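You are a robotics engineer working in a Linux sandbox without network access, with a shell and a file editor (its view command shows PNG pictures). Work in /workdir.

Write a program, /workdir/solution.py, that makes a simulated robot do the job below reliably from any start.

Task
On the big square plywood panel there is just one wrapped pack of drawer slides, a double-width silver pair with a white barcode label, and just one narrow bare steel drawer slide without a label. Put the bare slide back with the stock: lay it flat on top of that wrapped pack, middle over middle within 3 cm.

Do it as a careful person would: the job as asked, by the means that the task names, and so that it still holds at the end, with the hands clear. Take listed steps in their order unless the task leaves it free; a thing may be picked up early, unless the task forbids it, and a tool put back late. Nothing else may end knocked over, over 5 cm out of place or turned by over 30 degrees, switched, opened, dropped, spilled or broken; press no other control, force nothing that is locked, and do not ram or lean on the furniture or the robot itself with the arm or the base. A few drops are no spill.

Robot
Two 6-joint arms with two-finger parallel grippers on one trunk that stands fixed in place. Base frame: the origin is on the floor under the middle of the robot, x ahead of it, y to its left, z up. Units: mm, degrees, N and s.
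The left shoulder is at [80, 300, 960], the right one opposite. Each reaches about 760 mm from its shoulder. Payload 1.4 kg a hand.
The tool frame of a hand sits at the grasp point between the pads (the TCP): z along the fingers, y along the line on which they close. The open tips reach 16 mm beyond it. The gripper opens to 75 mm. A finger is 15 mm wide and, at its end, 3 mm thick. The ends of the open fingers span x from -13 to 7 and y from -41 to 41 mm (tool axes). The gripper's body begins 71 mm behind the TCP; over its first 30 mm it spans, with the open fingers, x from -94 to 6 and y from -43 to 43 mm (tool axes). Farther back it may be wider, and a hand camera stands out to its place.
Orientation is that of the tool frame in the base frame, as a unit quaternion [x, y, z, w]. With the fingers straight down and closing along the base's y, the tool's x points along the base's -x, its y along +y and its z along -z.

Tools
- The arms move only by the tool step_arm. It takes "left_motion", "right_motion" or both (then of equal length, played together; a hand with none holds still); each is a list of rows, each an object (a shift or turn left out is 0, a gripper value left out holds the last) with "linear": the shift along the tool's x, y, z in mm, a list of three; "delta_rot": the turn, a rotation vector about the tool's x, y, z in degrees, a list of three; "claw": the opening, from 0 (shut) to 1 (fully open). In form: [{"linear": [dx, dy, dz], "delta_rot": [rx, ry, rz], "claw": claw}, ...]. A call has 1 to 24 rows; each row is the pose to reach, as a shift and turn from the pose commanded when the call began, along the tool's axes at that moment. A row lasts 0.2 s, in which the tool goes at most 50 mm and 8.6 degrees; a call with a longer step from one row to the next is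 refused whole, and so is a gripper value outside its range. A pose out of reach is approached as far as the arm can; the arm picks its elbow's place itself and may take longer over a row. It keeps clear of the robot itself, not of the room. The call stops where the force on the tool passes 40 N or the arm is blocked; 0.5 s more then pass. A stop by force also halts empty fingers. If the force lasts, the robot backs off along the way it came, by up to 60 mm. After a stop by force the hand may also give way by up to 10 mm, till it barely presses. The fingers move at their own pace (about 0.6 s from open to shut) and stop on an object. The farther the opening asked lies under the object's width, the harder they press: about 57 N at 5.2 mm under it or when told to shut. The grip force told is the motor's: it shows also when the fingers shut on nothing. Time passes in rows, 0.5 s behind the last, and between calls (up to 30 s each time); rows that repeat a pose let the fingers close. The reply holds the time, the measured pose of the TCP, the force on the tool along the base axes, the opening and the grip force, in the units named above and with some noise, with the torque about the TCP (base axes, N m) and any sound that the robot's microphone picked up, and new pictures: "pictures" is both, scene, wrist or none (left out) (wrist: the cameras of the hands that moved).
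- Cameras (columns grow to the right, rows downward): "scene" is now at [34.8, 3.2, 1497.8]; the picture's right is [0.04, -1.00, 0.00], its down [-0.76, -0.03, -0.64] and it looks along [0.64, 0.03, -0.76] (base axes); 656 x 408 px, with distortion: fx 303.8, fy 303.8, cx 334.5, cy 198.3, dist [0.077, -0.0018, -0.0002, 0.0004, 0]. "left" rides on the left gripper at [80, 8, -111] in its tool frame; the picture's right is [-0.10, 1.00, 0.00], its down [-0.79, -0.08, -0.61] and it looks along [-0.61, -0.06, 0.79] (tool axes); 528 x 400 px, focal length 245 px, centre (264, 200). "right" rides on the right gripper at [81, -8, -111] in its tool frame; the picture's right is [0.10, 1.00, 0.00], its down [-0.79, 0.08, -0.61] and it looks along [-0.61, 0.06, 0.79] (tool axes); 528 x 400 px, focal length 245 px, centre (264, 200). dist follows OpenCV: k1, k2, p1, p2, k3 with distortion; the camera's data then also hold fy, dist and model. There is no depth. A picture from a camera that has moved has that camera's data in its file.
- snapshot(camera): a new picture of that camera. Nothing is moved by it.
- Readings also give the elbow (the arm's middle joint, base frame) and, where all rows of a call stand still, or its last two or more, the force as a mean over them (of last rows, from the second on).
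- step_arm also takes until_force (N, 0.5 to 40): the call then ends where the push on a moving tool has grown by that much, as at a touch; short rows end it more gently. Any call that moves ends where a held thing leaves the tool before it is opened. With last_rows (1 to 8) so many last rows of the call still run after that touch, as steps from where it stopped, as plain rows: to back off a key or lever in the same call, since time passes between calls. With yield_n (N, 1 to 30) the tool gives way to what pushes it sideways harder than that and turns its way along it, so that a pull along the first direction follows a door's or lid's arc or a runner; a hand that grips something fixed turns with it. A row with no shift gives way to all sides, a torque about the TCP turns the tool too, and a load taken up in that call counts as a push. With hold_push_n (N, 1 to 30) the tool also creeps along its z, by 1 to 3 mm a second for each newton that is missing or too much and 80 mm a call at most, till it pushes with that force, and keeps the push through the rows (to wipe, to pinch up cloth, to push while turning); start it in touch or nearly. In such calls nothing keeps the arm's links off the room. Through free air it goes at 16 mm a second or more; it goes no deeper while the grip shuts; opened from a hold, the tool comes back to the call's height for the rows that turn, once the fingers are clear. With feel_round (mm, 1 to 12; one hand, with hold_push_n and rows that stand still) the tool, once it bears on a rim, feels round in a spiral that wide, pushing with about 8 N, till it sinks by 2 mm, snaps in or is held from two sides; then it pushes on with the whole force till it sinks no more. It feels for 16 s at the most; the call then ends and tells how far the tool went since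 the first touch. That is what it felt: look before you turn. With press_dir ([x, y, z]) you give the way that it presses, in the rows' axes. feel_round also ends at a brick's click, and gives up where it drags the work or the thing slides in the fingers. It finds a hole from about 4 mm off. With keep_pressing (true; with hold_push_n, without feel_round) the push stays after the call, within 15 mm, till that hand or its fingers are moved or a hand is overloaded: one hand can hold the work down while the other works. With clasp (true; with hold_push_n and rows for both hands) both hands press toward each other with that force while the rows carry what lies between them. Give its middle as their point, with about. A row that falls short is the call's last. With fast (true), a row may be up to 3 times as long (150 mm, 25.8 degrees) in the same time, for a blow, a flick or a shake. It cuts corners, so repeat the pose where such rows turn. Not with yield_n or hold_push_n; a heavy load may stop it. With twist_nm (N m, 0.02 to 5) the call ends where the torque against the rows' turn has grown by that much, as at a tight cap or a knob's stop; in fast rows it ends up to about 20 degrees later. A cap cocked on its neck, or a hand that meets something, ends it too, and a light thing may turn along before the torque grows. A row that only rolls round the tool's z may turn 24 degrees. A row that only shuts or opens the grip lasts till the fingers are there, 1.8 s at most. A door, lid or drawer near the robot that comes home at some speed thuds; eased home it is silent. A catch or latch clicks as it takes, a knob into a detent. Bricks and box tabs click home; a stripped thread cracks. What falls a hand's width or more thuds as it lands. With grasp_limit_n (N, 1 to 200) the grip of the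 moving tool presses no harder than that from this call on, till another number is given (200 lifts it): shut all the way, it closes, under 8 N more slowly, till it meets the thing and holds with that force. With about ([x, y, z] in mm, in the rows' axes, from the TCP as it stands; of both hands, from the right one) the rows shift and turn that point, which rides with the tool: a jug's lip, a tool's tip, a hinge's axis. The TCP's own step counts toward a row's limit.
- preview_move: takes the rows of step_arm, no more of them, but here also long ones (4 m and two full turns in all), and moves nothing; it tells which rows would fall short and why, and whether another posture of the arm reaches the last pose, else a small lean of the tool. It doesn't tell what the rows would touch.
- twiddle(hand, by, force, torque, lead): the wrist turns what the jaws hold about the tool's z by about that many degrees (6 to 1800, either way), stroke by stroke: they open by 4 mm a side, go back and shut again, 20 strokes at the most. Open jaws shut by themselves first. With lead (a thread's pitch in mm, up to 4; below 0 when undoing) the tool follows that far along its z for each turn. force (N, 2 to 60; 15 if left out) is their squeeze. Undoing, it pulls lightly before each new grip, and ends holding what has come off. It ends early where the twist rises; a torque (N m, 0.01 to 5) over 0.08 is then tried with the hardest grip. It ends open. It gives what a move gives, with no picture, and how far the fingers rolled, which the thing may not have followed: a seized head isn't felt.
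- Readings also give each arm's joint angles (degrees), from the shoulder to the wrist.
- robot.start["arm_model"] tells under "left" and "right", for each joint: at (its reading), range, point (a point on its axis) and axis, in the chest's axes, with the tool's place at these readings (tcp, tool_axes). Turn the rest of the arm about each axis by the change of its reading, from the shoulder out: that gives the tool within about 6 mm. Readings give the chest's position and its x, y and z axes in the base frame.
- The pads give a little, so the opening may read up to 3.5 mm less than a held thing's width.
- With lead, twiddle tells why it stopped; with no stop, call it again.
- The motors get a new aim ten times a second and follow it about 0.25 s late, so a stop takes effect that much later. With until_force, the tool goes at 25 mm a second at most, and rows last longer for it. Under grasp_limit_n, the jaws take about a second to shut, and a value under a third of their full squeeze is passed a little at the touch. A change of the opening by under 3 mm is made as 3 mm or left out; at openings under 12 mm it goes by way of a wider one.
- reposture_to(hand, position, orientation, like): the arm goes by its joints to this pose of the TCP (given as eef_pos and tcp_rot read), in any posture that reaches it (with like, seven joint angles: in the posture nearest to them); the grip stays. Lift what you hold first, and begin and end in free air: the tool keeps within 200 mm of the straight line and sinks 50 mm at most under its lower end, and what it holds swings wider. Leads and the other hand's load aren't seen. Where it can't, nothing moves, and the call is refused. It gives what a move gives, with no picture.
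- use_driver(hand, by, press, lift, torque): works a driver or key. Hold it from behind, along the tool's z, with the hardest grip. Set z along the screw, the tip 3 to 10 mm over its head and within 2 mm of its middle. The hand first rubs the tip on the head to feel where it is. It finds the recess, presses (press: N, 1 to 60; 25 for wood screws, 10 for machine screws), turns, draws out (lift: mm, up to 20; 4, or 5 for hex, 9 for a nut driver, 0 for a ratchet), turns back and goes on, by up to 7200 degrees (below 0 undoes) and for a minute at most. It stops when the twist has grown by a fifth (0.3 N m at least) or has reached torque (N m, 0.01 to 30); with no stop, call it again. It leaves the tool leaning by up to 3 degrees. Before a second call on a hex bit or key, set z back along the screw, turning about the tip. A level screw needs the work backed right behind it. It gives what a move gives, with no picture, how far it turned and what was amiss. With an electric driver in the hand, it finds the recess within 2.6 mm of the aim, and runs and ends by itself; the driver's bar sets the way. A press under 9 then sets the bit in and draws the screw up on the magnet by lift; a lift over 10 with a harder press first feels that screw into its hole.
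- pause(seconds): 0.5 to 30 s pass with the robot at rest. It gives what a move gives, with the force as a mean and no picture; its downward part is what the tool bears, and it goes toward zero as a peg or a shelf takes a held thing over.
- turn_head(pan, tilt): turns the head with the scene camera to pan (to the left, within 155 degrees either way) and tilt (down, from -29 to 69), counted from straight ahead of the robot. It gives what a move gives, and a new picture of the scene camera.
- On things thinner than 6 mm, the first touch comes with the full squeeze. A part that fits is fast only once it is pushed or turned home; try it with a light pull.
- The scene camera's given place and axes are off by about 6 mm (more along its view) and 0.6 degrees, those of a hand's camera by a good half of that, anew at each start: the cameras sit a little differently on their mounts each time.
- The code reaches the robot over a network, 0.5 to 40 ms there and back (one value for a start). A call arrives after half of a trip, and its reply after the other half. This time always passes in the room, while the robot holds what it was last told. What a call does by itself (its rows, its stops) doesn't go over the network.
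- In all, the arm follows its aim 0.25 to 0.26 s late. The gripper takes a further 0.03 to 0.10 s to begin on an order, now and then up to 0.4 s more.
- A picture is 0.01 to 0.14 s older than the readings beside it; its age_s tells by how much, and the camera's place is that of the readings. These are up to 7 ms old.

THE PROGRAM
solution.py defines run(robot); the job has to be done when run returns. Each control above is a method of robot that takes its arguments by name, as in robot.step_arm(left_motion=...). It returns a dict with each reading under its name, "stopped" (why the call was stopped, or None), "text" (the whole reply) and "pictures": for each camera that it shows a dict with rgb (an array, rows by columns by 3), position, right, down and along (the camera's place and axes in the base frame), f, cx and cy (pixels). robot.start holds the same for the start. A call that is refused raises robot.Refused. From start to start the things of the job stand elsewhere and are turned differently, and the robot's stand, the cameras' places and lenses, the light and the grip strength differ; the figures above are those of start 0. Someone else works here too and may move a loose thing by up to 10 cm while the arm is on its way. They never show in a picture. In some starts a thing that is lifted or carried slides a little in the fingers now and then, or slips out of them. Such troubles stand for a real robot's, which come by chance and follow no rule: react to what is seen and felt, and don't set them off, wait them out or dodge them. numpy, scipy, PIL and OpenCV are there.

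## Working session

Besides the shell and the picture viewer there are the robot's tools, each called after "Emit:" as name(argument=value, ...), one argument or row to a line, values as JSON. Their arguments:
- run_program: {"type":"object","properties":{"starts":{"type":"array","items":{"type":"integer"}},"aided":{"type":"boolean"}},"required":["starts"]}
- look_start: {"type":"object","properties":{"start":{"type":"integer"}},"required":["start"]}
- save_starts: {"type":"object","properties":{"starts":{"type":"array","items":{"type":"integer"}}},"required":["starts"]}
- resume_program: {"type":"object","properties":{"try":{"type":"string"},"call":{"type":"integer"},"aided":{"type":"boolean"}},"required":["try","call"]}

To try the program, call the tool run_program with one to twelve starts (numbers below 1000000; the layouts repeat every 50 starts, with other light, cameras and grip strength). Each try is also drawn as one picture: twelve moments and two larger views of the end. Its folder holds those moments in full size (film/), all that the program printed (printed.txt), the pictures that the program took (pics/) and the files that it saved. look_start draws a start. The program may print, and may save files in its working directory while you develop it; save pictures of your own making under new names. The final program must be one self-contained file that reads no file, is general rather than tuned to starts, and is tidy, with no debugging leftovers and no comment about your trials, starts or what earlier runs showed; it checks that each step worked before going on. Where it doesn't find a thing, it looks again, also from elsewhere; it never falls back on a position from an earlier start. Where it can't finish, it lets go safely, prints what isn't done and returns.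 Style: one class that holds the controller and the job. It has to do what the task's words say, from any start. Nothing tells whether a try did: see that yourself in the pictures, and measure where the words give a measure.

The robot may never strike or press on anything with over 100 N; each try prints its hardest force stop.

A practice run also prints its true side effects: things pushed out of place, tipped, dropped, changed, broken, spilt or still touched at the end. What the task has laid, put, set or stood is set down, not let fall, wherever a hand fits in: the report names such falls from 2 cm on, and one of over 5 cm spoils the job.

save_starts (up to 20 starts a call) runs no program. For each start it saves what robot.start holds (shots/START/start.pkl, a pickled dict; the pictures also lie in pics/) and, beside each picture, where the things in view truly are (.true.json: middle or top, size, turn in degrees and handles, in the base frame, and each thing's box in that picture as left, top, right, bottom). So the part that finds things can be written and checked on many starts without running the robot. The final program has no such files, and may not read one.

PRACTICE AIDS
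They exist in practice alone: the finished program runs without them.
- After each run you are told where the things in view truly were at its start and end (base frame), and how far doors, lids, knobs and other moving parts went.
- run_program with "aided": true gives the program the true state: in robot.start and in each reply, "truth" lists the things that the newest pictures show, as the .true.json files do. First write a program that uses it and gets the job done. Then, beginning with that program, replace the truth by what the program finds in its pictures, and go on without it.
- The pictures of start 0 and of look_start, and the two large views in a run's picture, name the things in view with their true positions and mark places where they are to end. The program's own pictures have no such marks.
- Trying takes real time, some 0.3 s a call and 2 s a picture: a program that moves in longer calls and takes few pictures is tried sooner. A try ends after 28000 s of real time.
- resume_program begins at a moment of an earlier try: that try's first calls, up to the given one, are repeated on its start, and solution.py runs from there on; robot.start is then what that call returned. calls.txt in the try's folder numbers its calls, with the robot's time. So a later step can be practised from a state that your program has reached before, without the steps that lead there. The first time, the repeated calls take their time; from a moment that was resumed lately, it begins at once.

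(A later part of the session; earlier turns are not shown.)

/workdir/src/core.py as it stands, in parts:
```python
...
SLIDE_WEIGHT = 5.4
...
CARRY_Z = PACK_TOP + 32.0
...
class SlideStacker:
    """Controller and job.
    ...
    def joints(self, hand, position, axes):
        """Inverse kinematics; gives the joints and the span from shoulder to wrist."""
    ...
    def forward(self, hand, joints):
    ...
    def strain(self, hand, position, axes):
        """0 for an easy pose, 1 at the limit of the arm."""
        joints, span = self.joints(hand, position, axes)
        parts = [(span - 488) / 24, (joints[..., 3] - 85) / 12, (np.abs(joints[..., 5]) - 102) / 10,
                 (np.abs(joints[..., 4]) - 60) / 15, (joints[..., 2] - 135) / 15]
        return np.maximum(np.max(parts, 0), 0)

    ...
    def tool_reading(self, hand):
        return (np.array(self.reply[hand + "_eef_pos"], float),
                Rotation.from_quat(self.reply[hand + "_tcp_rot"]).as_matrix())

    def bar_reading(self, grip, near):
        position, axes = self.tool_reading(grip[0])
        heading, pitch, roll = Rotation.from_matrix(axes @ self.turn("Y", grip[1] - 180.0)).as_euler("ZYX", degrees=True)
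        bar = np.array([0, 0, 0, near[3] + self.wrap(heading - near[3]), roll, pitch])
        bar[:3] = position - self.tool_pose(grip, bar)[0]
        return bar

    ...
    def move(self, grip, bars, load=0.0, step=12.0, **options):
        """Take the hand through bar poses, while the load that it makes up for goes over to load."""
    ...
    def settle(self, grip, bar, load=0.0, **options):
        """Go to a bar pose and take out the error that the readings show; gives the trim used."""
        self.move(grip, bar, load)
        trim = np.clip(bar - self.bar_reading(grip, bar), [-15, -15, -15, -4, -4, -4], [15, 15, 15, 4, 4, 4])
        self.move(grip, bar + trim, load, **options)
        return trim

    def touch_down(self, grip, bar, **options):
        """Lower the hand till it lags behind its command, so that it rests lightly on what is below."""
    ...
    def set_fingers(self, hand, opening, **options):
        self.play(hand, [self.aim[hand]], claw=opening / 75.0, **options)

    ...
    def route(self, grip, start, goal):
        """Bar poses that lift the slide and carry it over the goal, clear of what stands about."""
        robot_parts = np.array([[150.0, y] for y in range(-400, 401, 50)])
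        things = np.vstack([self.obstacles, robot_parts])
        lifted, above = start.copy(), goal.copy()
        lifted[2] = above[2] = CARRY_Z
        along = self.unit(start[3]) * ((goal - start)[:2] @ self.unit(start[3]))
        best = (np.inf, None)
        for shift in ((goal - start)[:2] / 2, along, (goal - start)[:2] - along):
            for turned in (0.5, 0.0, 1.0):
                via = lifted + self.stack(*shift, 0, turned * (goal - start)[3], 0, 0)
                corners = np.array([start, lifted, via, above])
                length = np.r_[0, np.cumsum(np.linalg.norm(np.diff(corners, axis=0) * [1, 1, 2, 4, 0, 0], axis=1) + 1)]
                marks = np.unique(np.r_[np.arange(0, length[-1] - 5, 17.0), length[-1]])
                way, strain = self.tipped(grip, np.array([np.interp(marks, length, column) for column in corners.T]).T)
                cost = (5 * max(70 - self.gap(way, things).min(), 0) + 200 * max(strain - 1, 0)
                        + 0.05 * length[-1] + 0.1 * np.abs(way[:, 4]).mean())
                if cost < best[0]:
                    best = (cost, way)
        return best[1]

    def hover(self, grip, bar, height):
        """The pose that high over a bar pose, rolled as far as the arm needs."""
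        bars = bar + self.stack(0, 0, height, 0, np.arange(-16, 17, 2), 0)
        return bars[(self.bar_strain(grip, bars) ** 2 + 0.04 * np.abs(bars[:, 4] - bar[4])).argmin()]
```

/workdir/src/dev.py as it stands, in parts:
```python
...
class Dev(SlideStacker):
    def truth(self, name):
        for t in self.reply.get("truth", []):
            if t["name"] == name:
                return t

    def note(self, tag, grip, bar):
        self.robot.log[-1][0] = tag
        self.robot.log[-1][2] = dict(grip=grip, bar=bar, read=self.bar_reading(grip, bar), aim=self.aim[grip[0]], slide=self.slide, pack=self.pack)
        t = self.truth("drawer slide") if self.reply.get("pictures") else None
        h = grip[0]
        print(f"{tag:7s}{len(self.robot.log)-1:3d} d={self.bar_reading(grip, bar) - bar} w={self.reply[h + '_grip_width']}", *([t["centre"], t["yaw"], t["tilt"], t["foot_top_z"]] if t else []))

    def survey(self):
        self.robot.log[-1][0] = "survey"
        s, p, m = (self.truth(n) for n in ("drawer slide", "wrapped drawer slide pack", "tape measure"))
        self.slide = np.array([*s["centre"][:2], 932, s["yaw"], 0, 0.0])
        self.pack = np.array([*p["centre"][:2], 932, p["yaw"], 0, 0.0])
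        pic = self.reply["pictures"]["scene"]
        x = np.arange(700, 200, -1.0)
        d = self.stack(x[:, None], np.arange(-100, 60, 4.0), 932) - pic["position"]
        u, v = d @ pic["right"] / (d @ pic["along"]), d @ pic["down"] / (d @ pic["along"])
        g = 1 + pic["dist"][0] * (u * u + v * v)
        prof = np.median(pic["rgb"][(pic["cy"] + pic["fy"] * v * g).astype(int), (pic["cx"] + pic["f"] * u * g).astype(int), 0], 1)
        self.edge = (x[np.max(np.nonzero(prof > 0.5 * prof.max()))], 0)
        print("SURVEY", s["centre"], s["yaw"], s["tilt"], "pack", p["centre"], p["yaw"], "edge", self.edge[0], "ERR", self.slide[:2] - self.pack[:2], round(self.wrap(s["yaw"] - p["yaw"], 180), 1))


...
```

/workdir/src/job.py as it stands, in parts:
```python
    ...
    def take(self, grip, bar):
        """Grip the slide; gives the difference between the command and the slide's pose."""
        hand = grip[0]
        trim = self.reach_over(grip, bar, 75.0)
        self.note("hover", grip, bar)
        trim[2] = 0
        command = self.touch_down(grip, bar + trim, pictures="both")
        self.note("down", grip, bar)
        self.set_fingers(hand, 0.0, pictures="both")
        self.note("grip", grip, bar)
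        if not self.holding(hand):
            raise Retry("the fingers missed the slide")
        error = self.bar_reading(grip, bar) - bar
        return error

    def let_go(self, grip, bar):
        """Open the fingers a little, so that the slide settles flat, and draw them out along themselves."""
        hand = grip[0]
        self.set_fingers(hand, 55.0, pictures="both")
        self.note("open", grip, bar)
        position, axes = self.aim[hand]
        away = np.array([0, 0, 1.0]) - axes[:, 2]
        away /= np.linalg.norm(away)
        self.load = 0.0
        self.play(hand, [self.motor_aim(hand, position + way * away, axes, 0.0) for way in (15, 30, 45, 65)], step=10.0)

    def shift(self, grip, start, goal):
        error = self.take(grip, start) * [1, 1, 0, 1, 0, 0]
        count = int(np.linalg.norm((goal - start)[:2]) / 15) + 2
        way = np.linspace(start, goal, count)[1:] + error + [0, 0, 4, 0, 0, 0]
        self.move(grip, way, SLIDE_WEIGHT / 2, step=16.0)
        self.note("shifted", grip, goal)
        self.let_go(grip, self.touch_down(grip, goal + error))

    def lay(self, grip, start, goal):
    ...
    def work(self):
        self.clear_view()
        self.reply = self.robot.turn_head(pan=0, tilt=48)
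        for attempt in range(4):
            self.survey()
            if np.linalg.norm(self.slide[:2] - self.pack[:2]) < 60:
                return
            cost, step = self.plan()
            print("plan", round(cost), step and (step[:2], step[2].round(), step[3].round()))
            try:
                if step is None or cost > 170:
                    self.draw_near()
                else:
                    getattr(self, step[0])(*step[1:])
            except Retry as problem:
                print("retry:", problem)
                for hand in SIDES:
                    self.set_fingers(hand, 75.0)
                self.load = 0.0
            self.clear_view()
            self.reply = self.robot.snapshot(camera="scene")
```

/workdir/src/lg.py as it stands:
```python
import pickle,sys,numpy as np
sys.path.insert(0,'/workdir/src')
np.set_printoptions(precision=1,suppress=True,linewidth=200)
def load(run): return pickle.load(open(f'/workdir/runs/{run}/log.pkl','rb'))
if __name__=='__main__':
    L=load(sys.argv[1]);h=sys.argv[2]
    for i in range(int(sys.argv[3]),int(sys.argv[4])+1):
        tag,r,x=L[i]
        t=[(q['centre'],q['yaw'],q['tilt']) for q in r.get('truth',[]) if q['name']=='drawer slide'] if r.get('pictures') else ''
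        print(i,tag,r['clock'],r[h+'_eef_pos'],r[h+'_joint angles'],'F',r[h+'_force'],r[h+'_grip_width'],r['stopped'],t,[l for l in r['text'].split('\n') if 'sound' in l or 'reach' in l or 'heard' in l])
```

View /workdir/runs/010_start25/film.png

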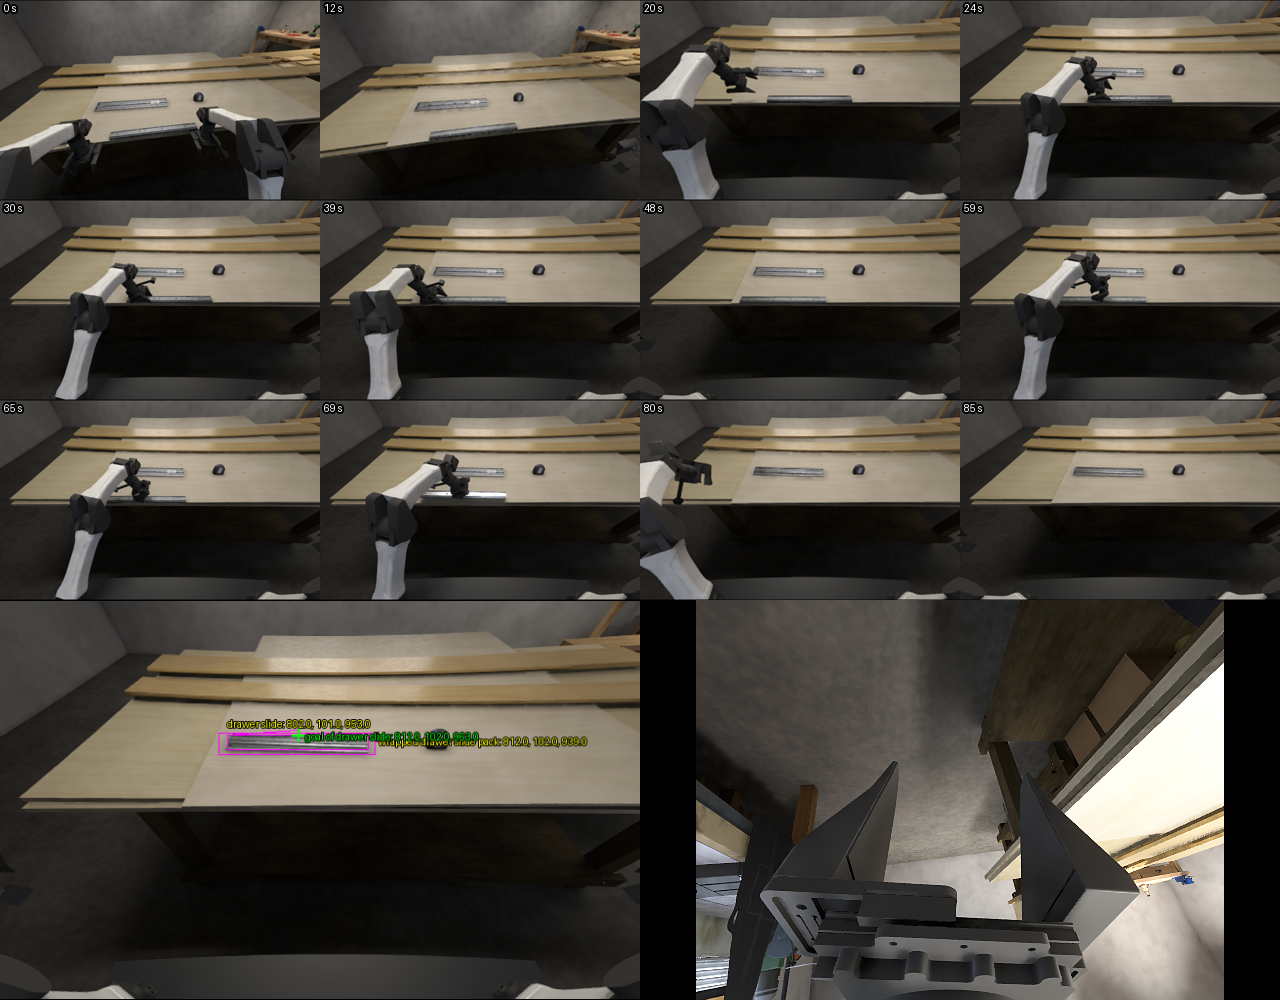

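```bash
cd /workdir; python - <<'EOF'
import sys;sys.path.insert(0,'/workdir/src')
from lg import *
from core import *
for run in ('009_start1','009_start3','010_start16','010_start12','010_start2'):
    L=load(run)
    class R:start=L[0][1]
    j=SlideStacker(R)
    for i,(tag,r,x) in enumerate(L):
        if tag in('lifted','over','set'):
            h=x['grip'][0];j.reply=r;p,A=j.tool_reading(h)
            print(run,tag,'lag',p-x['aim'][0],round(np.linalg.norm(p-x['aim'][0])),'rot',round(Rotation.from_matrix(A.T@x['aim'][1]).magnitude()*57.3,1),'dq',j.joints(h,p,A)[0]-j.joints(h,*x['aim'])[0],'span',round(j.joints(h,p,A)[1]),'F',r[h+'_force'])
L=load('010_start25');j.reply=L[35][1];p,A=j.tool_reading('left');a=j.forward('left',np.array([-13.7,65.3,12.,21.,-19.3,-86.7]))
print(p-a[0],Rotation.from_matrix(A.T@a[1]).magnitude()*57.3,j.joints('left',p,A))
EOF
```

```text
009_start1 lifted lag [ -6.1  -7.9 -20.4] 23 rot 4.1 dq [-0.3  1.5  1.5  1.  -1.7  0.6] span 443 F [-9.3, 0.7, -9.9]
009_start1 over lag [-12.2  -9.8 -46.5] 49 rot 8.7 dq [-0.1  2.4  0.8  5.3 -0.5 -0.5] span 511 F [1.1, -0.1, -6.1]
009_start1 set lag [ 4.8  0.3 20.1] 21 rot 2.9 dq [-0.1 -1.5 -0.1 -1.2 -0.2  0.3] span 496 F [-7.9, -3.9, -0.5]
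009_start3 lifted lag [-16.1  -8.1 -42.7] 46 rot 9.0 dq [-0.2  3.2  1.4  4.1 -0.5 -0.7] span 466 F [-3.9, -1.4, -9.2]
009_start3 over lag [ -6.9  -7.9 -88.2] 89 rot 14.7 dq [-0.4  2.8  1.6  9.4 -0.2 -1.9] span 501 F [10.4, 3.3, -3.7]
009_start3 set lag [ 3.6 -1.6 27.6] 28 rot 3.1 dq [-0.2 -1.6 -0.4 -0.8 -0.1  0.6] span 488 F [-4.6, -1.9, 3.0]
010_start16 lifted lag [-13.3   5.9 -35.9] 39 rot 7.2 dq [ 0.2  2.5  2.1  2.3 -0.5  0.9] span 465 F [5.8, -1.4, -4.2]
010_start16 over lag [-10.2   0.9 -86. ] 87 rot 14.5 dq [-0.2  1.9  2.7  9.3  0.3  1.6] span 505 F [-9.5, 2.5, -7.3]
010_start16 set lag [ 1.6 -2.6 27.3] 28 rot 3.1 dq [-0.2 -1.8  0.  -1.5  0.   0.2] span 493 F [-8.3, 1.1, 2.5]
010_start12 lifted lag [-12.9   1.5 -36.2] 38 rot 7.2 dq [ 0.1  2.9  1.2  2.8 -1.7  0.8] span 474 F [9.5, -5.1, -2.4]
010_start12 over lag [-11.    3.  -76.5] 77 rot 13.3 dq [-0.2  2.1  2.5  7.7  1.3  1.7] span 499 F [-20.2, 1.4, -10.2]
010_start12 set lag [ 3.2 -2.  25.7] 26 rot 3.3 dq [ 0.1 -1.3 -0.5 -1.7 -0.9  0.7] span 488 F [-5.7, 0.5, 2.8]
010_start2 lifted lag [-16.7   9.8 -48.4] 52 rot 10.1 dq [ 0.4  3.4  1.1  5.1 -0.1  0.9] span 469 F [13.4, -4.1, -1.5]
010_start2 over lag [ -7.9   2.7 -76.7] 77 rot 13.1 dq [-0.1  2.9  1.2  7.4  0.8  2.4] span 513 F [2.2, 0.0, -4.2]
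010_start2 set lag [-1.9 -3.9 26.1] 27 rot 2.5 dq [-0.2 -2.7  1.6 -1.6 -0.7  0.8] span 496 F [-3.0, 0.7, 4.3]
[ -5.5   1.5 -72.4] 11.904529897404533 (array([-13.7,  67.2,  14. ,  28.2, -19. , -84.8]), np.float64(512.4481729686056))
```

```bash
cd /workdir; cat > src/show.py <<'EOF'
import sys;sys.path.insert(0,'/workdir/src')
from lg import *
import cv2
def montage(ims,cols,out,scale=1):
    H=max(i.shape[0] for i in ims);W=max(i.shape[1] for i in ims)
    ims=[cv2.copyMakeBorder(i,0,H-i.shape[0],0,W-i.shape[1],0) for i in ims]
    while len(ims)%cols: ims.append(np.zeros((H,W,3),np.uint8))
    m=np.vstack([np.hstack(ims[i:i+cols]) for i in range(0,len(ims),cols)])
    cv2.imwrite(out,cv2.resize(m,None,fx=scale,fy=scale,interpolation=cv2.INTER_AREA) if scale!=1 else m)
def label(im,t):
    im=np.ascontiguousarray(im);cv2.putText(im,t,(5,15),0,0.5,(0,255,0),1);return im
if __name__=='__main__':
    cam,tags,cols=sys.argv[1],sys.argv[2].split(','),int(sys.argv[3]);ims=[]
    for run in sys.argv[4:]:
        L=load(run)
        for t in tags:
            e=[e for e in L if e[0]==t and e[1].get('pictures')]
            if not e: continue
            tag,r,x=e[-1]
            im=r['pictures'][x['grip'][0] if cam=='wrist' else 'scene']['rgb'][...,::-1]
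            if cam=='scene': im=im[40:300,100:560]
            ims.append(label(im,f'{run} {tag}'))
    montage(ims,cols,'/workdir/pics/m.png')
EOF
python src/show.py wrist hover,over,set 3 009_start1 009_start3 010_start12; cp pics/m.png pics/m1.png; python src/show.py scene hover,over,set,survey 4 009_start1 009_start3 010_start12 010_start16
```

```text
(no output)
```

View /workdir/pics/m1.png

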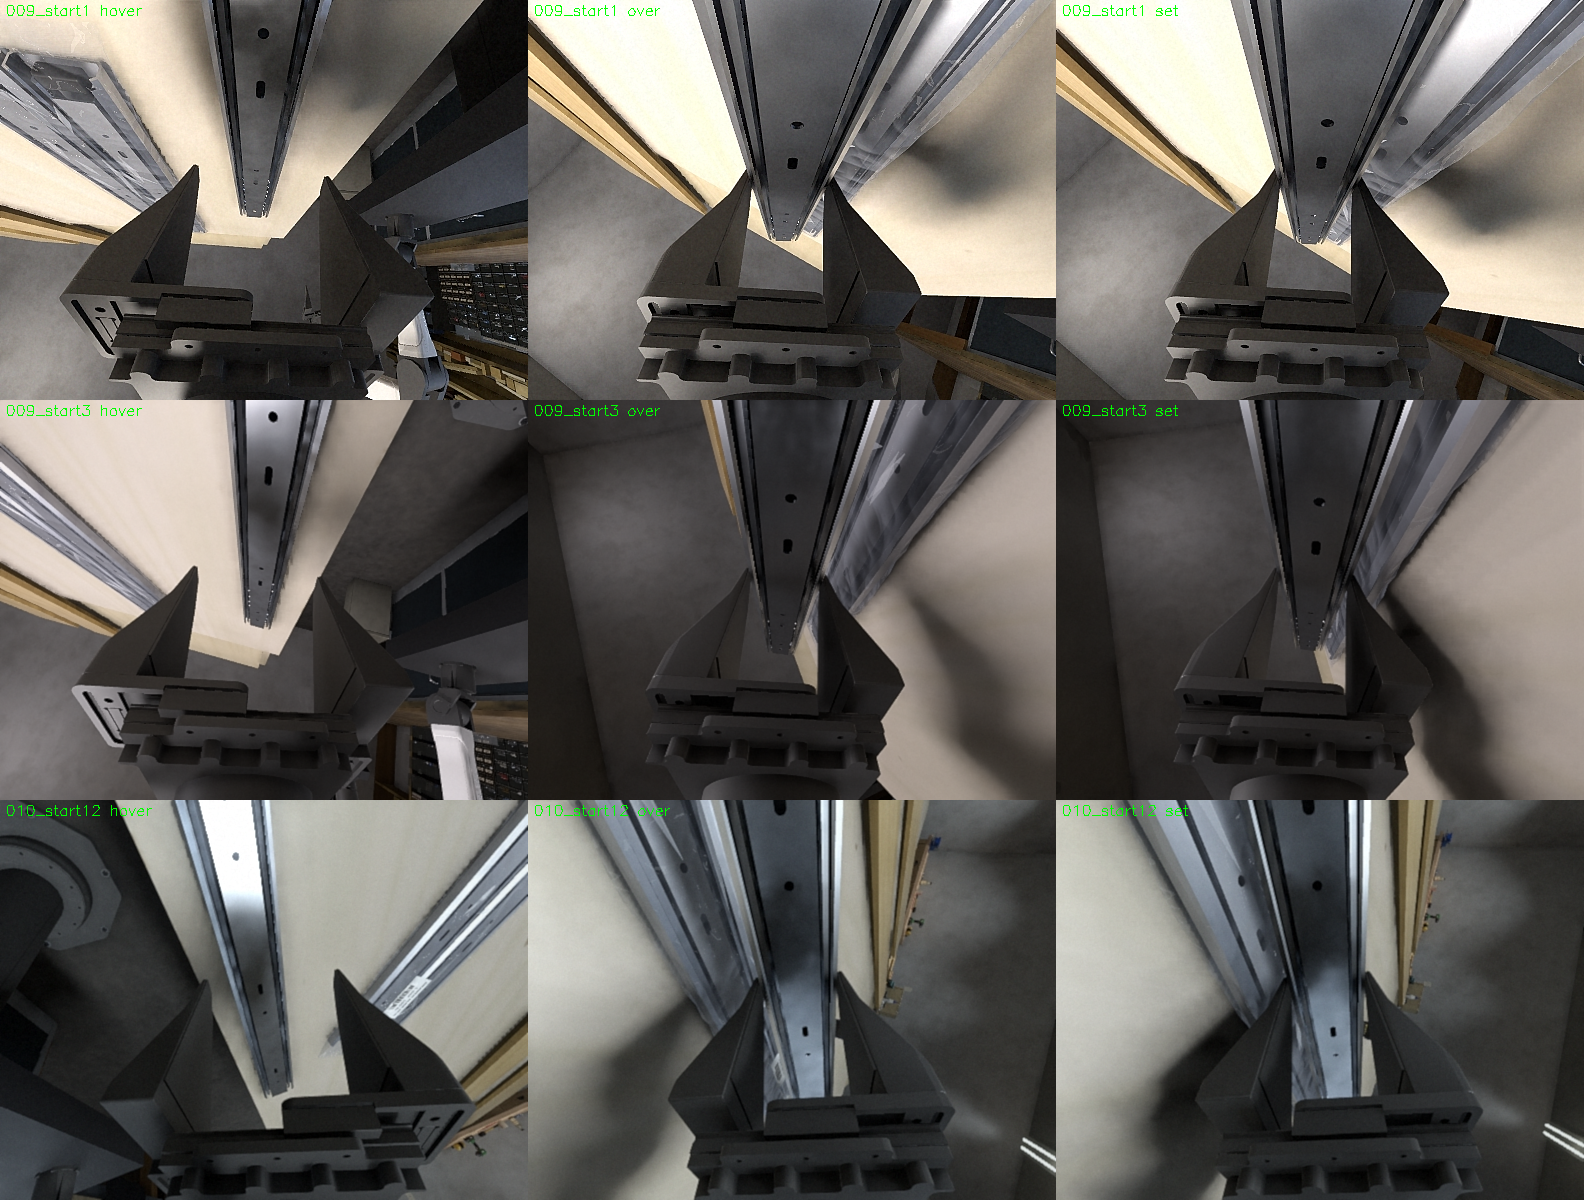

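View /workdir/pics/m.png

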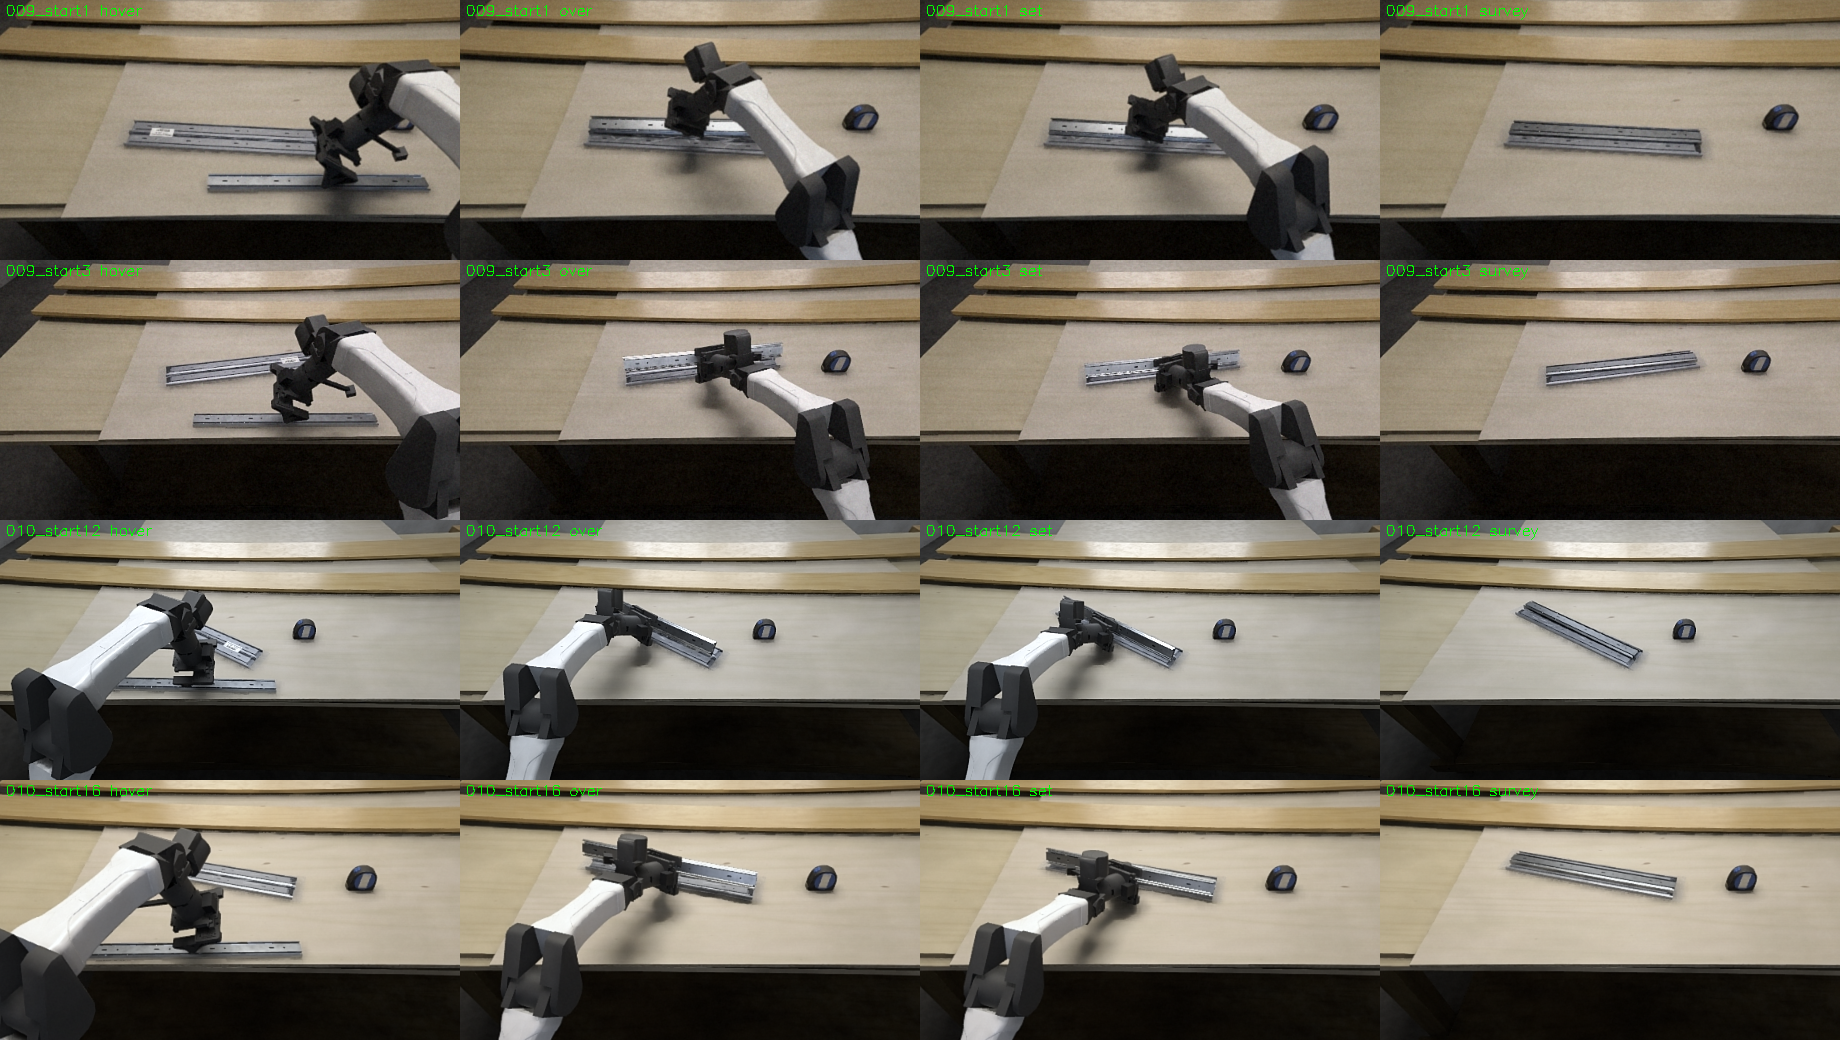

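```bash
cd /workdir; python - <<'EOF'
s=open('src/core.py').read()
s=s.replace('''        lifted, above = start.copy(), goal.copy()
        lifted[2] = above[2] = CARRY_Z
''','''        lifted, above = start.copy(), self.hover(grip, goal, CARRY_Z - goal[2])
        lifted[2] = above[2]
''')
s=s.replace("(span - 488) / 24","(span - 486) / 23")
open('src/core.py','w').write(s)
s=open('src/job.py').read()
s=s.replace('''        way = np.linspace(start, goal, count)[1:] + error + [0, 0, 4, 0, 0, 0]
        self.move(grip, way, SLIDE_WEIGHT / 2, step=16.0)
        self.note("shifted", grip, goal)
        self.let_go(grip, self.touch_down(grip, goal + error))
''','''        way = np.array([self.hover(grip, bar, 16) for bar in np.linspace(start, goal, count) + error])
        load = SLIDE_WEIGHT * 250 / (250 + abs(grip[2]))
        self.move(grip, way[:1], load, step=8.0)
        self.move(grip, way[1:], load, step=16.0)
        trim = self.settle(grip, way[-1], load, pictures="scene")
        self.note("shifted", grip, goal)
        trim[2] = 0
        self.let_go(grip, self.touch_down(grip, goal + error + trim))
''')
s=s.replace('print("plan", round(cost), step and (step[:2], step[2].round(), step[3].round()))','print("plan", np.round(cost), *([step[0], step[1][:3], step[2][3:5], step[3][[0, 1, 3, 4]]] if step else []))')
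s=s.replace('''        self.note("down", grip, bar)
        self.set_fingers(hand, 0.0, pictures="both")''','''        self.note("down", grip, bar)
        self.set_fingers(hand, 0.0, pictures="both")''').replace('command = self.touch_down(grip, bar + trim, pictures="both")\n        self.note("down", grip, bar)\n','command = self.touch_down(grip, bar + trim)\n')
s=s.replace('self.set_fingers(hand, 55.0, pictures="both")\n        self.note("open", grip, bar)\n','self.set_fingers(hand, 55.0)\n')
open('src/job.py','w').write(s)
s=open('src/dev.py').read()
s=s.replace('''        print(f"{tag:7s}{len(self.robot.log)-1:3d} d={self.bar_reading(grip, bar) - bar} w={self.reply[h + '_grip_width']}", *([t["centre"], t["yaw"], t["tilt"], t["foot_top_z"]] if t else []))
''','''        p = self.truth("wrapped drawer slide pack") if t else None
        if p and np.linalg.norm(p["centre"][:2] - self.pack[:2]) > 3:
            print("PACK MOVED", tag, p["centre"], p["yaw"])
        if t and tag == "hover" and np.linalg.norm(t["centre"][:2] - self.slide[:2]) > 3:
            print("SLIDE MOVED", t["centre"], t["yaw"])
        if tag in ("grip", "over", "shifted", "pushed"):
            print(tag, (self.bar_reading(grip, bar) - bar).round().astype(int), *(np.array([*t["centre"], t["yaw"], t["tilt"], t["foot_top_z"][0]]).astype(int) if t else []))
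''')
s=s.replace('''print("SURVEY", s["centre"], s["yaw"], s["tilt"], "pack", p["centre"], p["yaw"], "edge", self.edge[0], "ERR",''','''print("edge", self.edge[0], "ERR",''')
open('src/dev.py','w').write(s)
EOF
cat src/core.py src/job.py src/dev.py > solution.py; python -c "import solution"
```

```text
(no output)
```

Emit:
run_program(
  starts=[17,37,25,0,4,5,34,30],
  aided=true,
)

```text
start 17: the program ran to its end; ended at 141 s after 69 calls; force stops 0; side effects: none; picture: runs/011_start17/film.png
truly, at the start (base frame, mm): drawer slide middle [599.0, -84.0, 938.0], turned 90.0 degrees; wrapped drawer slide pack middle [736.0, 82.0, 939.0], turned -101.0 degrees; slide inner rail middle [599.0, -89.0, 942.0], slid to -0.0 (shut 0.0, open 240.0); slide middle rail middle [599.0, -84.0, 936.0], slid to 0.0 (shut 0.0, open 240.0)
truly, at the end (base frame, mm): drawer slide middle [628.0, 79.0, 938.0], turned 84.0 degrees; wrapped drawer slide pack middle [737.0, 82.0, 939.0], turned -101.0 degrees
truly, parts that move: slide inner rail slides from 0 (shut) to 240 (open) mm: -0 at the start, -0 to -0 on the way, -0 at the end; slide middle rail slides from 0 (shut) to 240 (open) mm: 0 at the start, 0 to 0 on the way, -0 at the end
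edge 461.0 ERR [-137. -166.] 11.0
plan inf
pushed [12 -4  3 -1  1 -1] 532 -87 938 91 0 932
edge 464.0 ERR [-204. -169.] 12.0
plan 92.0 shift ('left', -30, 160) [91.  0.] [509.2  72.6  91.   -4. ]
grip [ 5 -1  4  0  0  1] 533 -87 938 91 0 932
shifted [ 3  0 11  0 -2  0] 504 69 947 89 5 932
edge 464.0 ERR [-232.  -12.] 10.0
plan 53.0 lay ('left', 30, 0) [-91.   4.] [ 736.   82. -101.   54.]
grip [-14   1   1   0  -3  -1] 490 70 939 87 1 932
retry: stopped in row 12 (left hand): the held thing left the tool; the commanded pose is now the measured one
edge 461.0 ERR [-80.  -8.] 1.0
plan inf
pushed [ 9 -3 22  0  2  0] 628 79 938 84 0 932

start 37: the program ran to its end; ended at 116 s after 61 calls; force stops 0; side effects: none; picture: runs/011_start37/film.png
truly, at the start (base frame, mm): drawer slide middle [586.0, -141.0, 938.0], turned 90.0 degrees; wrapped drawer slide pack middle [809.0, 101.0, 939.0], turned 77.0 degrees; slide inner rail middle [586.0, -146.0, 942.0], slid to -0.0 (shut 0.0, open 240.0); slide middle rail middle [586.0, -141.0, 936.0], slid to -0.0 (shut 0.0, open 240.0); tape measure middle [800.0, -300.0, 965.0], turned 90.0 degrees
truly, at the end (base frame, mm): drawer slide middle [563.0, -142.0, 938.0], turned 90.0 degrees; wrapped drawer slide pack middle [809.0, 101.0, 939.0], turned 77.0 degrees
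truly, parts that move: slide inner rail slides from 0 (shut) to 240 (open) mm: -0 at the start, -0 to -0 on the way, 0 at the end; slide middle rail slides from 0 (shut) to 240 (open) mm: -0 at the start, -0 to -0 on the way, 0 at the end
edge 523.0 ERR [-223. -242.] 13.0
plan inf
pushed [16 -2 -3 -1  3  0] 567 -142 938 90 0 932
edge 523.0 ERR [-245. -243.] 13.0
plan 249.0 shift ('right', -30, 110) [-90.   8.] [564.  98. -90.   8.]
pushed [16  1 -3 -1  3  0] 564 -142 938 90 0 932
edge 523.0 ERR [-245. -243.] 13.0
plan 249.0 shift ('right', -30, 110) [-90.   8.] [564.  98. -90.   8.]
pushed [17  1 -3 -1  3  0] 564 -142 938 90 0 932
edge 523.0 ERR [-245. -243.] 13.0
plan 249.0 shift ('right', -30, 110) [-90.   8.] [564.  98. -90.   8.]
pushed [17  0 -3 -1  3  0] 564 -142 938 90 0 932

start 25: the program ran to its end; ended at 90 s after 44 calls; force stops 0; side effects: none; picture: runs/011_start25/film.png
truly, at the start (base frame, mm): drawer slide middle [544.0, -39.0, 938.0], turned 90.0 degrees; wrapped drawer slide pack middle [812.0, 102.0, 939.0], turned -92.0 degrees; slide inner rail middle [544.0, -44.0, 942.0], slid to -0.0 (shut 0.0, open 240.0); slide middle rail middle [544.0, -39.0, 936.0], slid to 0.0 (shut 0.0, open 240.0); tape measure middle [800.0, -400.0, 965.0], turned 90.0 degrees
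truly, at the end (base frame, mm): drawer slide middle [813.0, 99.0, 953.0], turned 87.0 degrees; wrapped drawer slide pack middle [812.0, 102.0, 939.0], turned -92.0 degrees
truly, parts that move: slide inner rail slides from 0 (shut) to 240 (open) mm: -0 at the start, -0 to -0 on the way, 0 at the end; slide middle rail slides from 0 (shut) to 240 (open) mm: 0 at the start, 0 to 0 on the way, 0 at the end
edge 523.0 ERR [-268. -141.] 2.0
plan 158.0 shift ('left', -30, 110) [90. -4.] [544. 121.  90.  -8.]
grip [-3 -3  2  0  1  1] 540 -40 939 90 0 932
shifted [-5  0 11 -1 -2 -1] 536 118 949 89 7 931
edge 515.0 ERR [-275.   17.] 3.0
plan 110.0 lay ('left', 30, 0) [-89.   4.] [812. 102. -92.  68.]
grip [4 0 0 0 1 0] 539 119 938 91 0 932
retry: stopped in row 1 (left hand): the arm was blocked; the commanded pose is now the measured one
edge 507.0 ERR [ 1. -3.] -1.0

start 0: the program ran to its end; ended at 47 s after 23 calls; force stops 0; side effects: none; picture: runs/011_start0/film.png
truly, at the start (base frame, mm): drawer slide middle [555.0, -196.0, 938.0], turned 90.0 degrees; wrapped drawer slide pack middle [662.0, 108.0, 939.0], turned -88.0 degrees; slide inner rail middle [555.0, -201.0, 942.0], slid to -0.0 (shut 0.0, open 240.0); slide middle rail middle [555.0, -196.0, 936.0], slid to 0.0 (shut 0.0, open 240.0)
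truly, at the end (base frame, mm): drawer slide middle [656.0, 102.0, 953.0], turned 97.0 degrees; wrapped drawer slide pack middle [662.0, 108.0, 939.0], turned -88.0 degrees
truly, parts that move: slide inner rail slides from 0 (shut) to 240 (open) mm: -0 at the start, -0 to -0 on the way, 0 at the end; slide middle rail slides from 0 (shut) to 240 (open) mm: 0 at the start, 0 to 0 on the way, 0 at the end
edge 466.0 ERR [-107. -304.] -2.0
plan 67.0 lay ('right', -25, 0) [-90.   8.] [662. 108. -88.  52.]
grip [ 2  0  0 -1  0  1] 554 -196 938 90 0 932
retry: stopped in row 1 (right hand): the arm was blocked; the commanded pose is now the measured one
edge 466.0 ERR [-6. -6.] 5.0

start 4: the program ran to its end; ended at 48 s after 24 calls; force stops 0; side effects: none; picture: runs/011_start4/film.png
truly, at the start (base frame, mm): drawer slide middle [359.0, -280.0, 938.0], turned 90.0 degrees; wrapped drawer slide pack middle [591.0, -62.0, 939.0], turned 96.0 degrees; slide inner rail middle [359.0, -285.0, 942.0], slid to -0.0 (shut 0.0, open 240.0); slide middle rail middle [359.0, -280.0, 936.0], slid to -0.0 (shut 0.0, open 240.0); tape measure middle [600.0, -400.0, 965.0], turned 90.0 degrees
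truly, at the end (base frame, mm): drawer slide middle [588.0, -58.0, 953.0], turned 96.0 degrees; wrapped drawer slide pack middle [591.0, -62.0, 939.0], turned 96.0 degrees; tape measure middle [600.0, -400.0, 965.0], turned 90.0 degrees
truly, parts that move: slide inner rail slides from 0 (shut) to 240 (open) mm: -0 at the start, -0 to -0 on the way, 0 at the end; slide middle rail slides from 0 (shut) to 240 (open) mm: -0 at the start, -0 to -0 on the way, 0 at the end
edge 315.0 ERR [-232. -218.] -6.0
plan 18.0 lay ('right', -15, 0) [-90.   0.] [591. -62. -84.  24.]
grip [-1  1 -2  0  0  1] 357 -280 938 90 0 932
over [-1  0  1  0  0  0] 582 -64 993 95 28 971
edge 315.0 ERR [-3.  4.] 0.0

start 5: the program ran to its end; ended at 91 s after 47 calls; force stops 0; side effects: none; picture: runs/011_start5/film.png
truly, at the start (base frame, mm): drawer slide middle [417.0, -205.0, 938.0], turned 90.0 degrees; wrapped drawer slide pack middle [654.0, 179.0, 939.0], turned 109.0 degrees; slide inner rail middle [417.0, -210.0, 942.0], slid to -0.0 (shut 0.0, open 240.0); slide middle rail middle [417.0, -205.0, 936.0], slid to -0.0 (shut 0.0, open 240.0); tape measure middle [600.0, -300.0, 965.0], turned 90.0 degrees
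truly, at the end (base frame, mm): drawer slide middle [645.0, 182.0, 953.0], turned 110.0 degrees; wrapped drawer slide pack middle [654.0, 179.0, 939.0], turned 109.0 degrees
truly, parts that move: slide inner rail slides from 0 (shut) to 240 (open) mm: -0 at the start, -0 to -0 on the way, 0 at the end; slide middle rail slides from 0 (shut) to 240 (open) mm: -0 at the start, -0 to -0 on the way, 0 at the end
edge 323.0 ERR [-237. -384.] -19.0
plan 49.0 shift ('right', 10, 0) [90.  0.] [ 417. -105.   90.    0.]
grip [-1 -1 -1  0  0  0] 415 -205 938 90 0 932
shifted [-2 -2 16  0 -2  0] 414 -108 953 90 2 945
edge 323.0 ERR [-239. -283.] -19.0
plan 23.0 lay ('left', 35, 0) [-90.   0.] [654. 179. -71.  26.]
grip [-2  0 -5  0 -1  0] 407 -104 938 90 0 932
over [0 0 1 0 0 0] 638 181 1002 110 29 983
edge 323.0 ERR [-9.  3.] 1.0

start 34: the program ran to its end; ended at 54 s after 26 calls; force stops 0; side effects: none; picture: runs/011_start34/film.png
truly, at the start (base frame, mm): drawer slide middle [369.0, -204.0, 938.0], turned 90.0 degrees; wrapped drawer slide pack middle [515.0, 198.0, 939.0], turned 2.0 degrees; slide inner rail middle [369.0, -209.0, 942.0], slid to 0.0 (shut 0.0, open 240.0); slide middle rail middle [369.0, -204.0, 936.0], slid to 0.0 (shut 0.0, open 240.0); tape measure middle [600.0, -350.0, 965.0], turned 90.0 degrees
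truly, at the end (base frame, mm): drawer slide middle [516.0, 199.0, 953.0], turned 3.0 degrees; wrapped drawer slide pack middle [515.0, 198.0, 939.0], turned 2.0 degrees; tape measure middle [600.0, -350.0, 965.0], turned 90.0 degrees
truly, parts that move: slide inner rail slides from 0 (shut) to 240 (open) mm: 0 at the start, 0 to 0 on the way, 0 at the end; slide middle rail slides from 0 (shut) to 240 (open) mm: 0 at the start, 0 to 0 on the way, 0 at the end
edge 323.0 ERR [-146. -402.] 88.0
plan 36.0 lay ('right', 35, 0) [90.  0.] [515. 198.   2.  44.]
grip [-3  0 -2  0  1  0] 366 -204 938 90 0 932
over [ 0 -1 -1  0  0  0] 511 183 993 3 45 970
edge 321.0 ERR [1. 1.] 1.0

start 30: the program ran to its end; ended at 89 s after 46 calls; force stops 0; side effects: none; picture: runs/011_start30/film.png
truly, at the start (base frame, mm): drawer slide middle [504.0, -74.0, 938.0], turned 90.0 degrees; wrapped drawer slide pack middle [710.0, 118.0, 939.0], turned 114.0 degrees; slide inner rail middle [504.0, -79.0, 942.0], slid to -0.0 (shut 0.0, open 240.0); slide middle rail middle [504.0, -74.0, 936.0], slid to -0.0 (shut 0.0, open 240.0)
truly, at the end (base frame, mm): drawer slide middle [719.0, 108.0, 953.0], turned 113.0 degrees; wrapped drawer slide pack middle [710.0, 118.0, 939.0], turned 114.0 degrees
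truly, parts that move: slide inner rail slides from 0 (shut) to 240 (open) mm: -0 at the start, -0 to -0 on the way, 0 at the end; slide middle rail slides from 0 (shut) to 240 (open) mm: -0 at the start, -0 to -0 on the way, 0 at the end
edge 476.0 ERR [-206. -192.] -24.0
plan 71.0 shift ('right', -20, 160) [-90.   4.] [504.  66. -90.   0.]
grip [-10   1  -2   0  -2   1] 499 -73 938 89 0 932
shifted [-10   0  17   1   2   0] 500 63 950 89 3 932
edge 490.0 ERR [-210.  -52.] -25.0
plan 36.0 lay ('left', 35, 0) [-91.   0.] [710. 118. -66.  42.]
grip [ 5 -2  4  0  1 -1] 504 66 938 89 0 932
over [ 1  0 -2  0  0  0] 705 111 985 113 47 961
edge 472.0 ERR [  9. -10.] -1.0
```

```bash
cd /workdir; python - <<'EOF'
import sys;sys.path.insert(0,'/workdir/src')
from lg import *
for run,h in (('011_start25','left'),('011_start0','right'),('011_start17','left')):
    L=load(run)
    k=[i for i,e in enumerate(L) if e[1].get('stopped')][0]
    print(run)
    for i in range(k-3,k+2):
        tag,r,x=L[i]
        t=[(q['centre'],q['yaw'],q['tilt'],q['foot_top_z']) for q in r.get('truth',[]) if q['name']=='drawer slide'] if r.get('pictures') else ''
        print(i,tag,r['clock'],r[h+'_eef_pos'],r[h+'_joint angles'],'F',r[h+'_force'],r[h+'_grip_width'],r[h+'_finger_force'],r['stopped'],t,[l for l in r['text'].split('\n') if 'sound' in l or 'reach' in l or 'heard' in l])
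print([ (j['range'],j['at']) for j in L[0][1]['arm_model']['left']['joints']] if 'joints' in L[0][1]['arm_model']['left'] else L[0][1]['arm_model']['left'])
EOF
sed -n 12,20p runs/011_start0/calls.txt | cut -c1-300; python src/show.py wrist hover,grip,lifted 3 011_start17 011_start0
```

```text
011_start25
36 grip 69.0 [538.8, 127.4, 950.9] [15.3, 47.8, 0.0, 44.4, 73.8, 62.4, -71.6] F [-6.0, 0.3, 0.9] 45.4 54.7 None [([539.0, 119.0, 938.0], 91.0, 0, [932.0, 945.0])] []
37 lifted 72.6 [541.9, 128.4, 992.4] [16.7, 32.7, 0.0, 63.4, 56.9, 67.2, -71.8] F [9.1, -2.6, -2.8] 45.4 54.9 None [([545.0, 122.0, 975.0], 91.0, 14, [960.0, 990.0])] []
38 step_arm 76.7 [778.0, 111.7, 1006.9] [13.9, 61.3, 0.0, 48.5, -7.8, 71.8, -87.3] F [-10.4, 2.2, -4.3] 45.4 54.8 None  []
39 step_arm 77.9 [774.8, 111.8, 990.5] [14.0, 61.5, 0.0, 48.8, -5.3, 71.8, -86.4] F [-1.0, 0.5, -0.2] 45.4 55.2 stopped in row 1 (left hand): the arm was blocked; the commanded pose is now the measured one  []
40 step_arm 78.8 [777.2, 111.3, 1004.2] [14.0, 61.2, 0.0, 48.8, -7.5, 71.9, -86.9] F [-5.3, 0.5, -0.6] 74.9 0.0 None  []
011_start0
15 lifted 30.3 [553.0, -193.1, 994.9] [-0.3, 37.6, 0.0, 60.9, 64.7, 65.3, 90.3] F [9.1, -0.7, -3.0] 45.6 57.0 None [([555.0, -191.0, 976.0], 91.0, 9, [962.0, 990.0])] []
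16 step_arm 35.1 [637.4, 101.3, 1004.8] [31.6, 55.3, 0.0, 46.4, 19.4, 91.1, 106.2] F [-17.8, -11.0, -9.2] 45.0 53.7 None  []
17 step_arm 35.8 [636.6, 102.3, 1005.3] [31.7, 55.3, 0.0, 46.4, 19.4, 91.0, 106.2] F [-8.5, -5.3, -7.9] 45.0 53.1 None  []
18 step_arm 37.0 [632.0, 99.4, 986.3] [31.8, 56.7, 0.0, 44.7, 24.1, 91.3, 107.4] F [0.8, 0.6, -0.7] 45.0 53.8 stopped in row 1 (right hand): the arm was blocked; the commanded pose is now the measured one [([644.0, 102.0, 968.0], 97.0, 46, [947.0, 988.0])] []
19 step_arm 37.8 [632.1, 99.3, 986.3] [31.8, 56.7, 0.0, 44.7, 24.1, 91.3, 107.4] F [0.9, 0.9, -0.5] 45.0 53.8 None  []
011_start17
48 step_arm 91.5 [503.8, 79.8, 949.4] [21.9, 41.5, 0.0, 55.9, 66.8, 63.3, -66.2] F [-0.4, 1.1, 3.9] 74.8 0.1 None  []
49 grip 92.9 [489.9, 79.4, 951.0] [22.1, 41.3, 0.0, 55.5, 70.1, 62.0, -65.9] F [-4.5, 1.8, 4.2] 44.8 53.1 None [([490.0, 70.0, 939.0], 87.0, 1, [932.0, 945.0])] []
50 lifted 95.7 [493.3, 80.1, 991.5] [23.8, 30.9, 0.0, 64.9, 60.9, 67.6, -65.8] F [1.7, -0.5, -4.3] 44.8 52.3 None [([496.0, 73.0, 975.0], 87.0, 12, [959.0, 992.0])] []
51 step_arm 98.9 [673.3, 85.5, 1076.7] [16.7, 41.1, 0.0, 52.3, 27.3, 65.4, -85.1] F [0.6, 0.3, 0.5] 0.0 41.2 stopped in row 12 (left hand): the held thing left the tool; the commanded pose is now the measured one  []
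52 step_arm 100.1 [673.4, 85.5, 1076.7] [16.7, 41.1, 0.0, 52.3, 27.3, 65.4, -85.1] F [0.4, 0.7, 0.0] 75.0 0.0 None  []
{'at': [-0.26, 7.82, 0.0, 118.2, 53.41, 89.73, -0.17], 'range': [[-148.0, 173.0], [-88.0, 118.0], [0.0, 0.0], [2.0, 175.0], [-88.0, 88.0], [2.0, 178.0], [-118.0, 118.0]], 'point': [[60.0, 300.0, -40.9], [80.0, 300.1, 0.0], [80.0, 300.1, 0.0], [115.9, 300.2, 261.5], [349.4, 301.3, 166.0], [389.6, 301.5, 92.4], [350.5, 301.2, 56.7]], 'axis': [[0.0, 0.0, -1.0], [-0.0046, 1.0, 0.0], [0.0, 0.0, 0.0], [-0.0046, 1.0, 0.0], [-0.0046, 1.0, 0.0], [0.9999, 0.0046, 0.0099], [-0.0099, 0.0047, 0.9999]], 'slides': [False, False, False, False, False, False, False], 'tcp': [307.8, 300.5, -74.7], 'tool_axes': [[-1.0, -0.0016, -0.0099], [-0.0015, 1.0, -0.0048], [0.0099, -0.0047, -0.9999]]}
12 25.0 s step_arm
13 25.7 s step_arm
14 27.3 s step_arm
15 30.3 s step_arm
16 35.1 s step_arm
17 35.8 s step_arm
18 37.0 s step_arm
19 37.8 s step_arm
20 38.7 s step_arm
```

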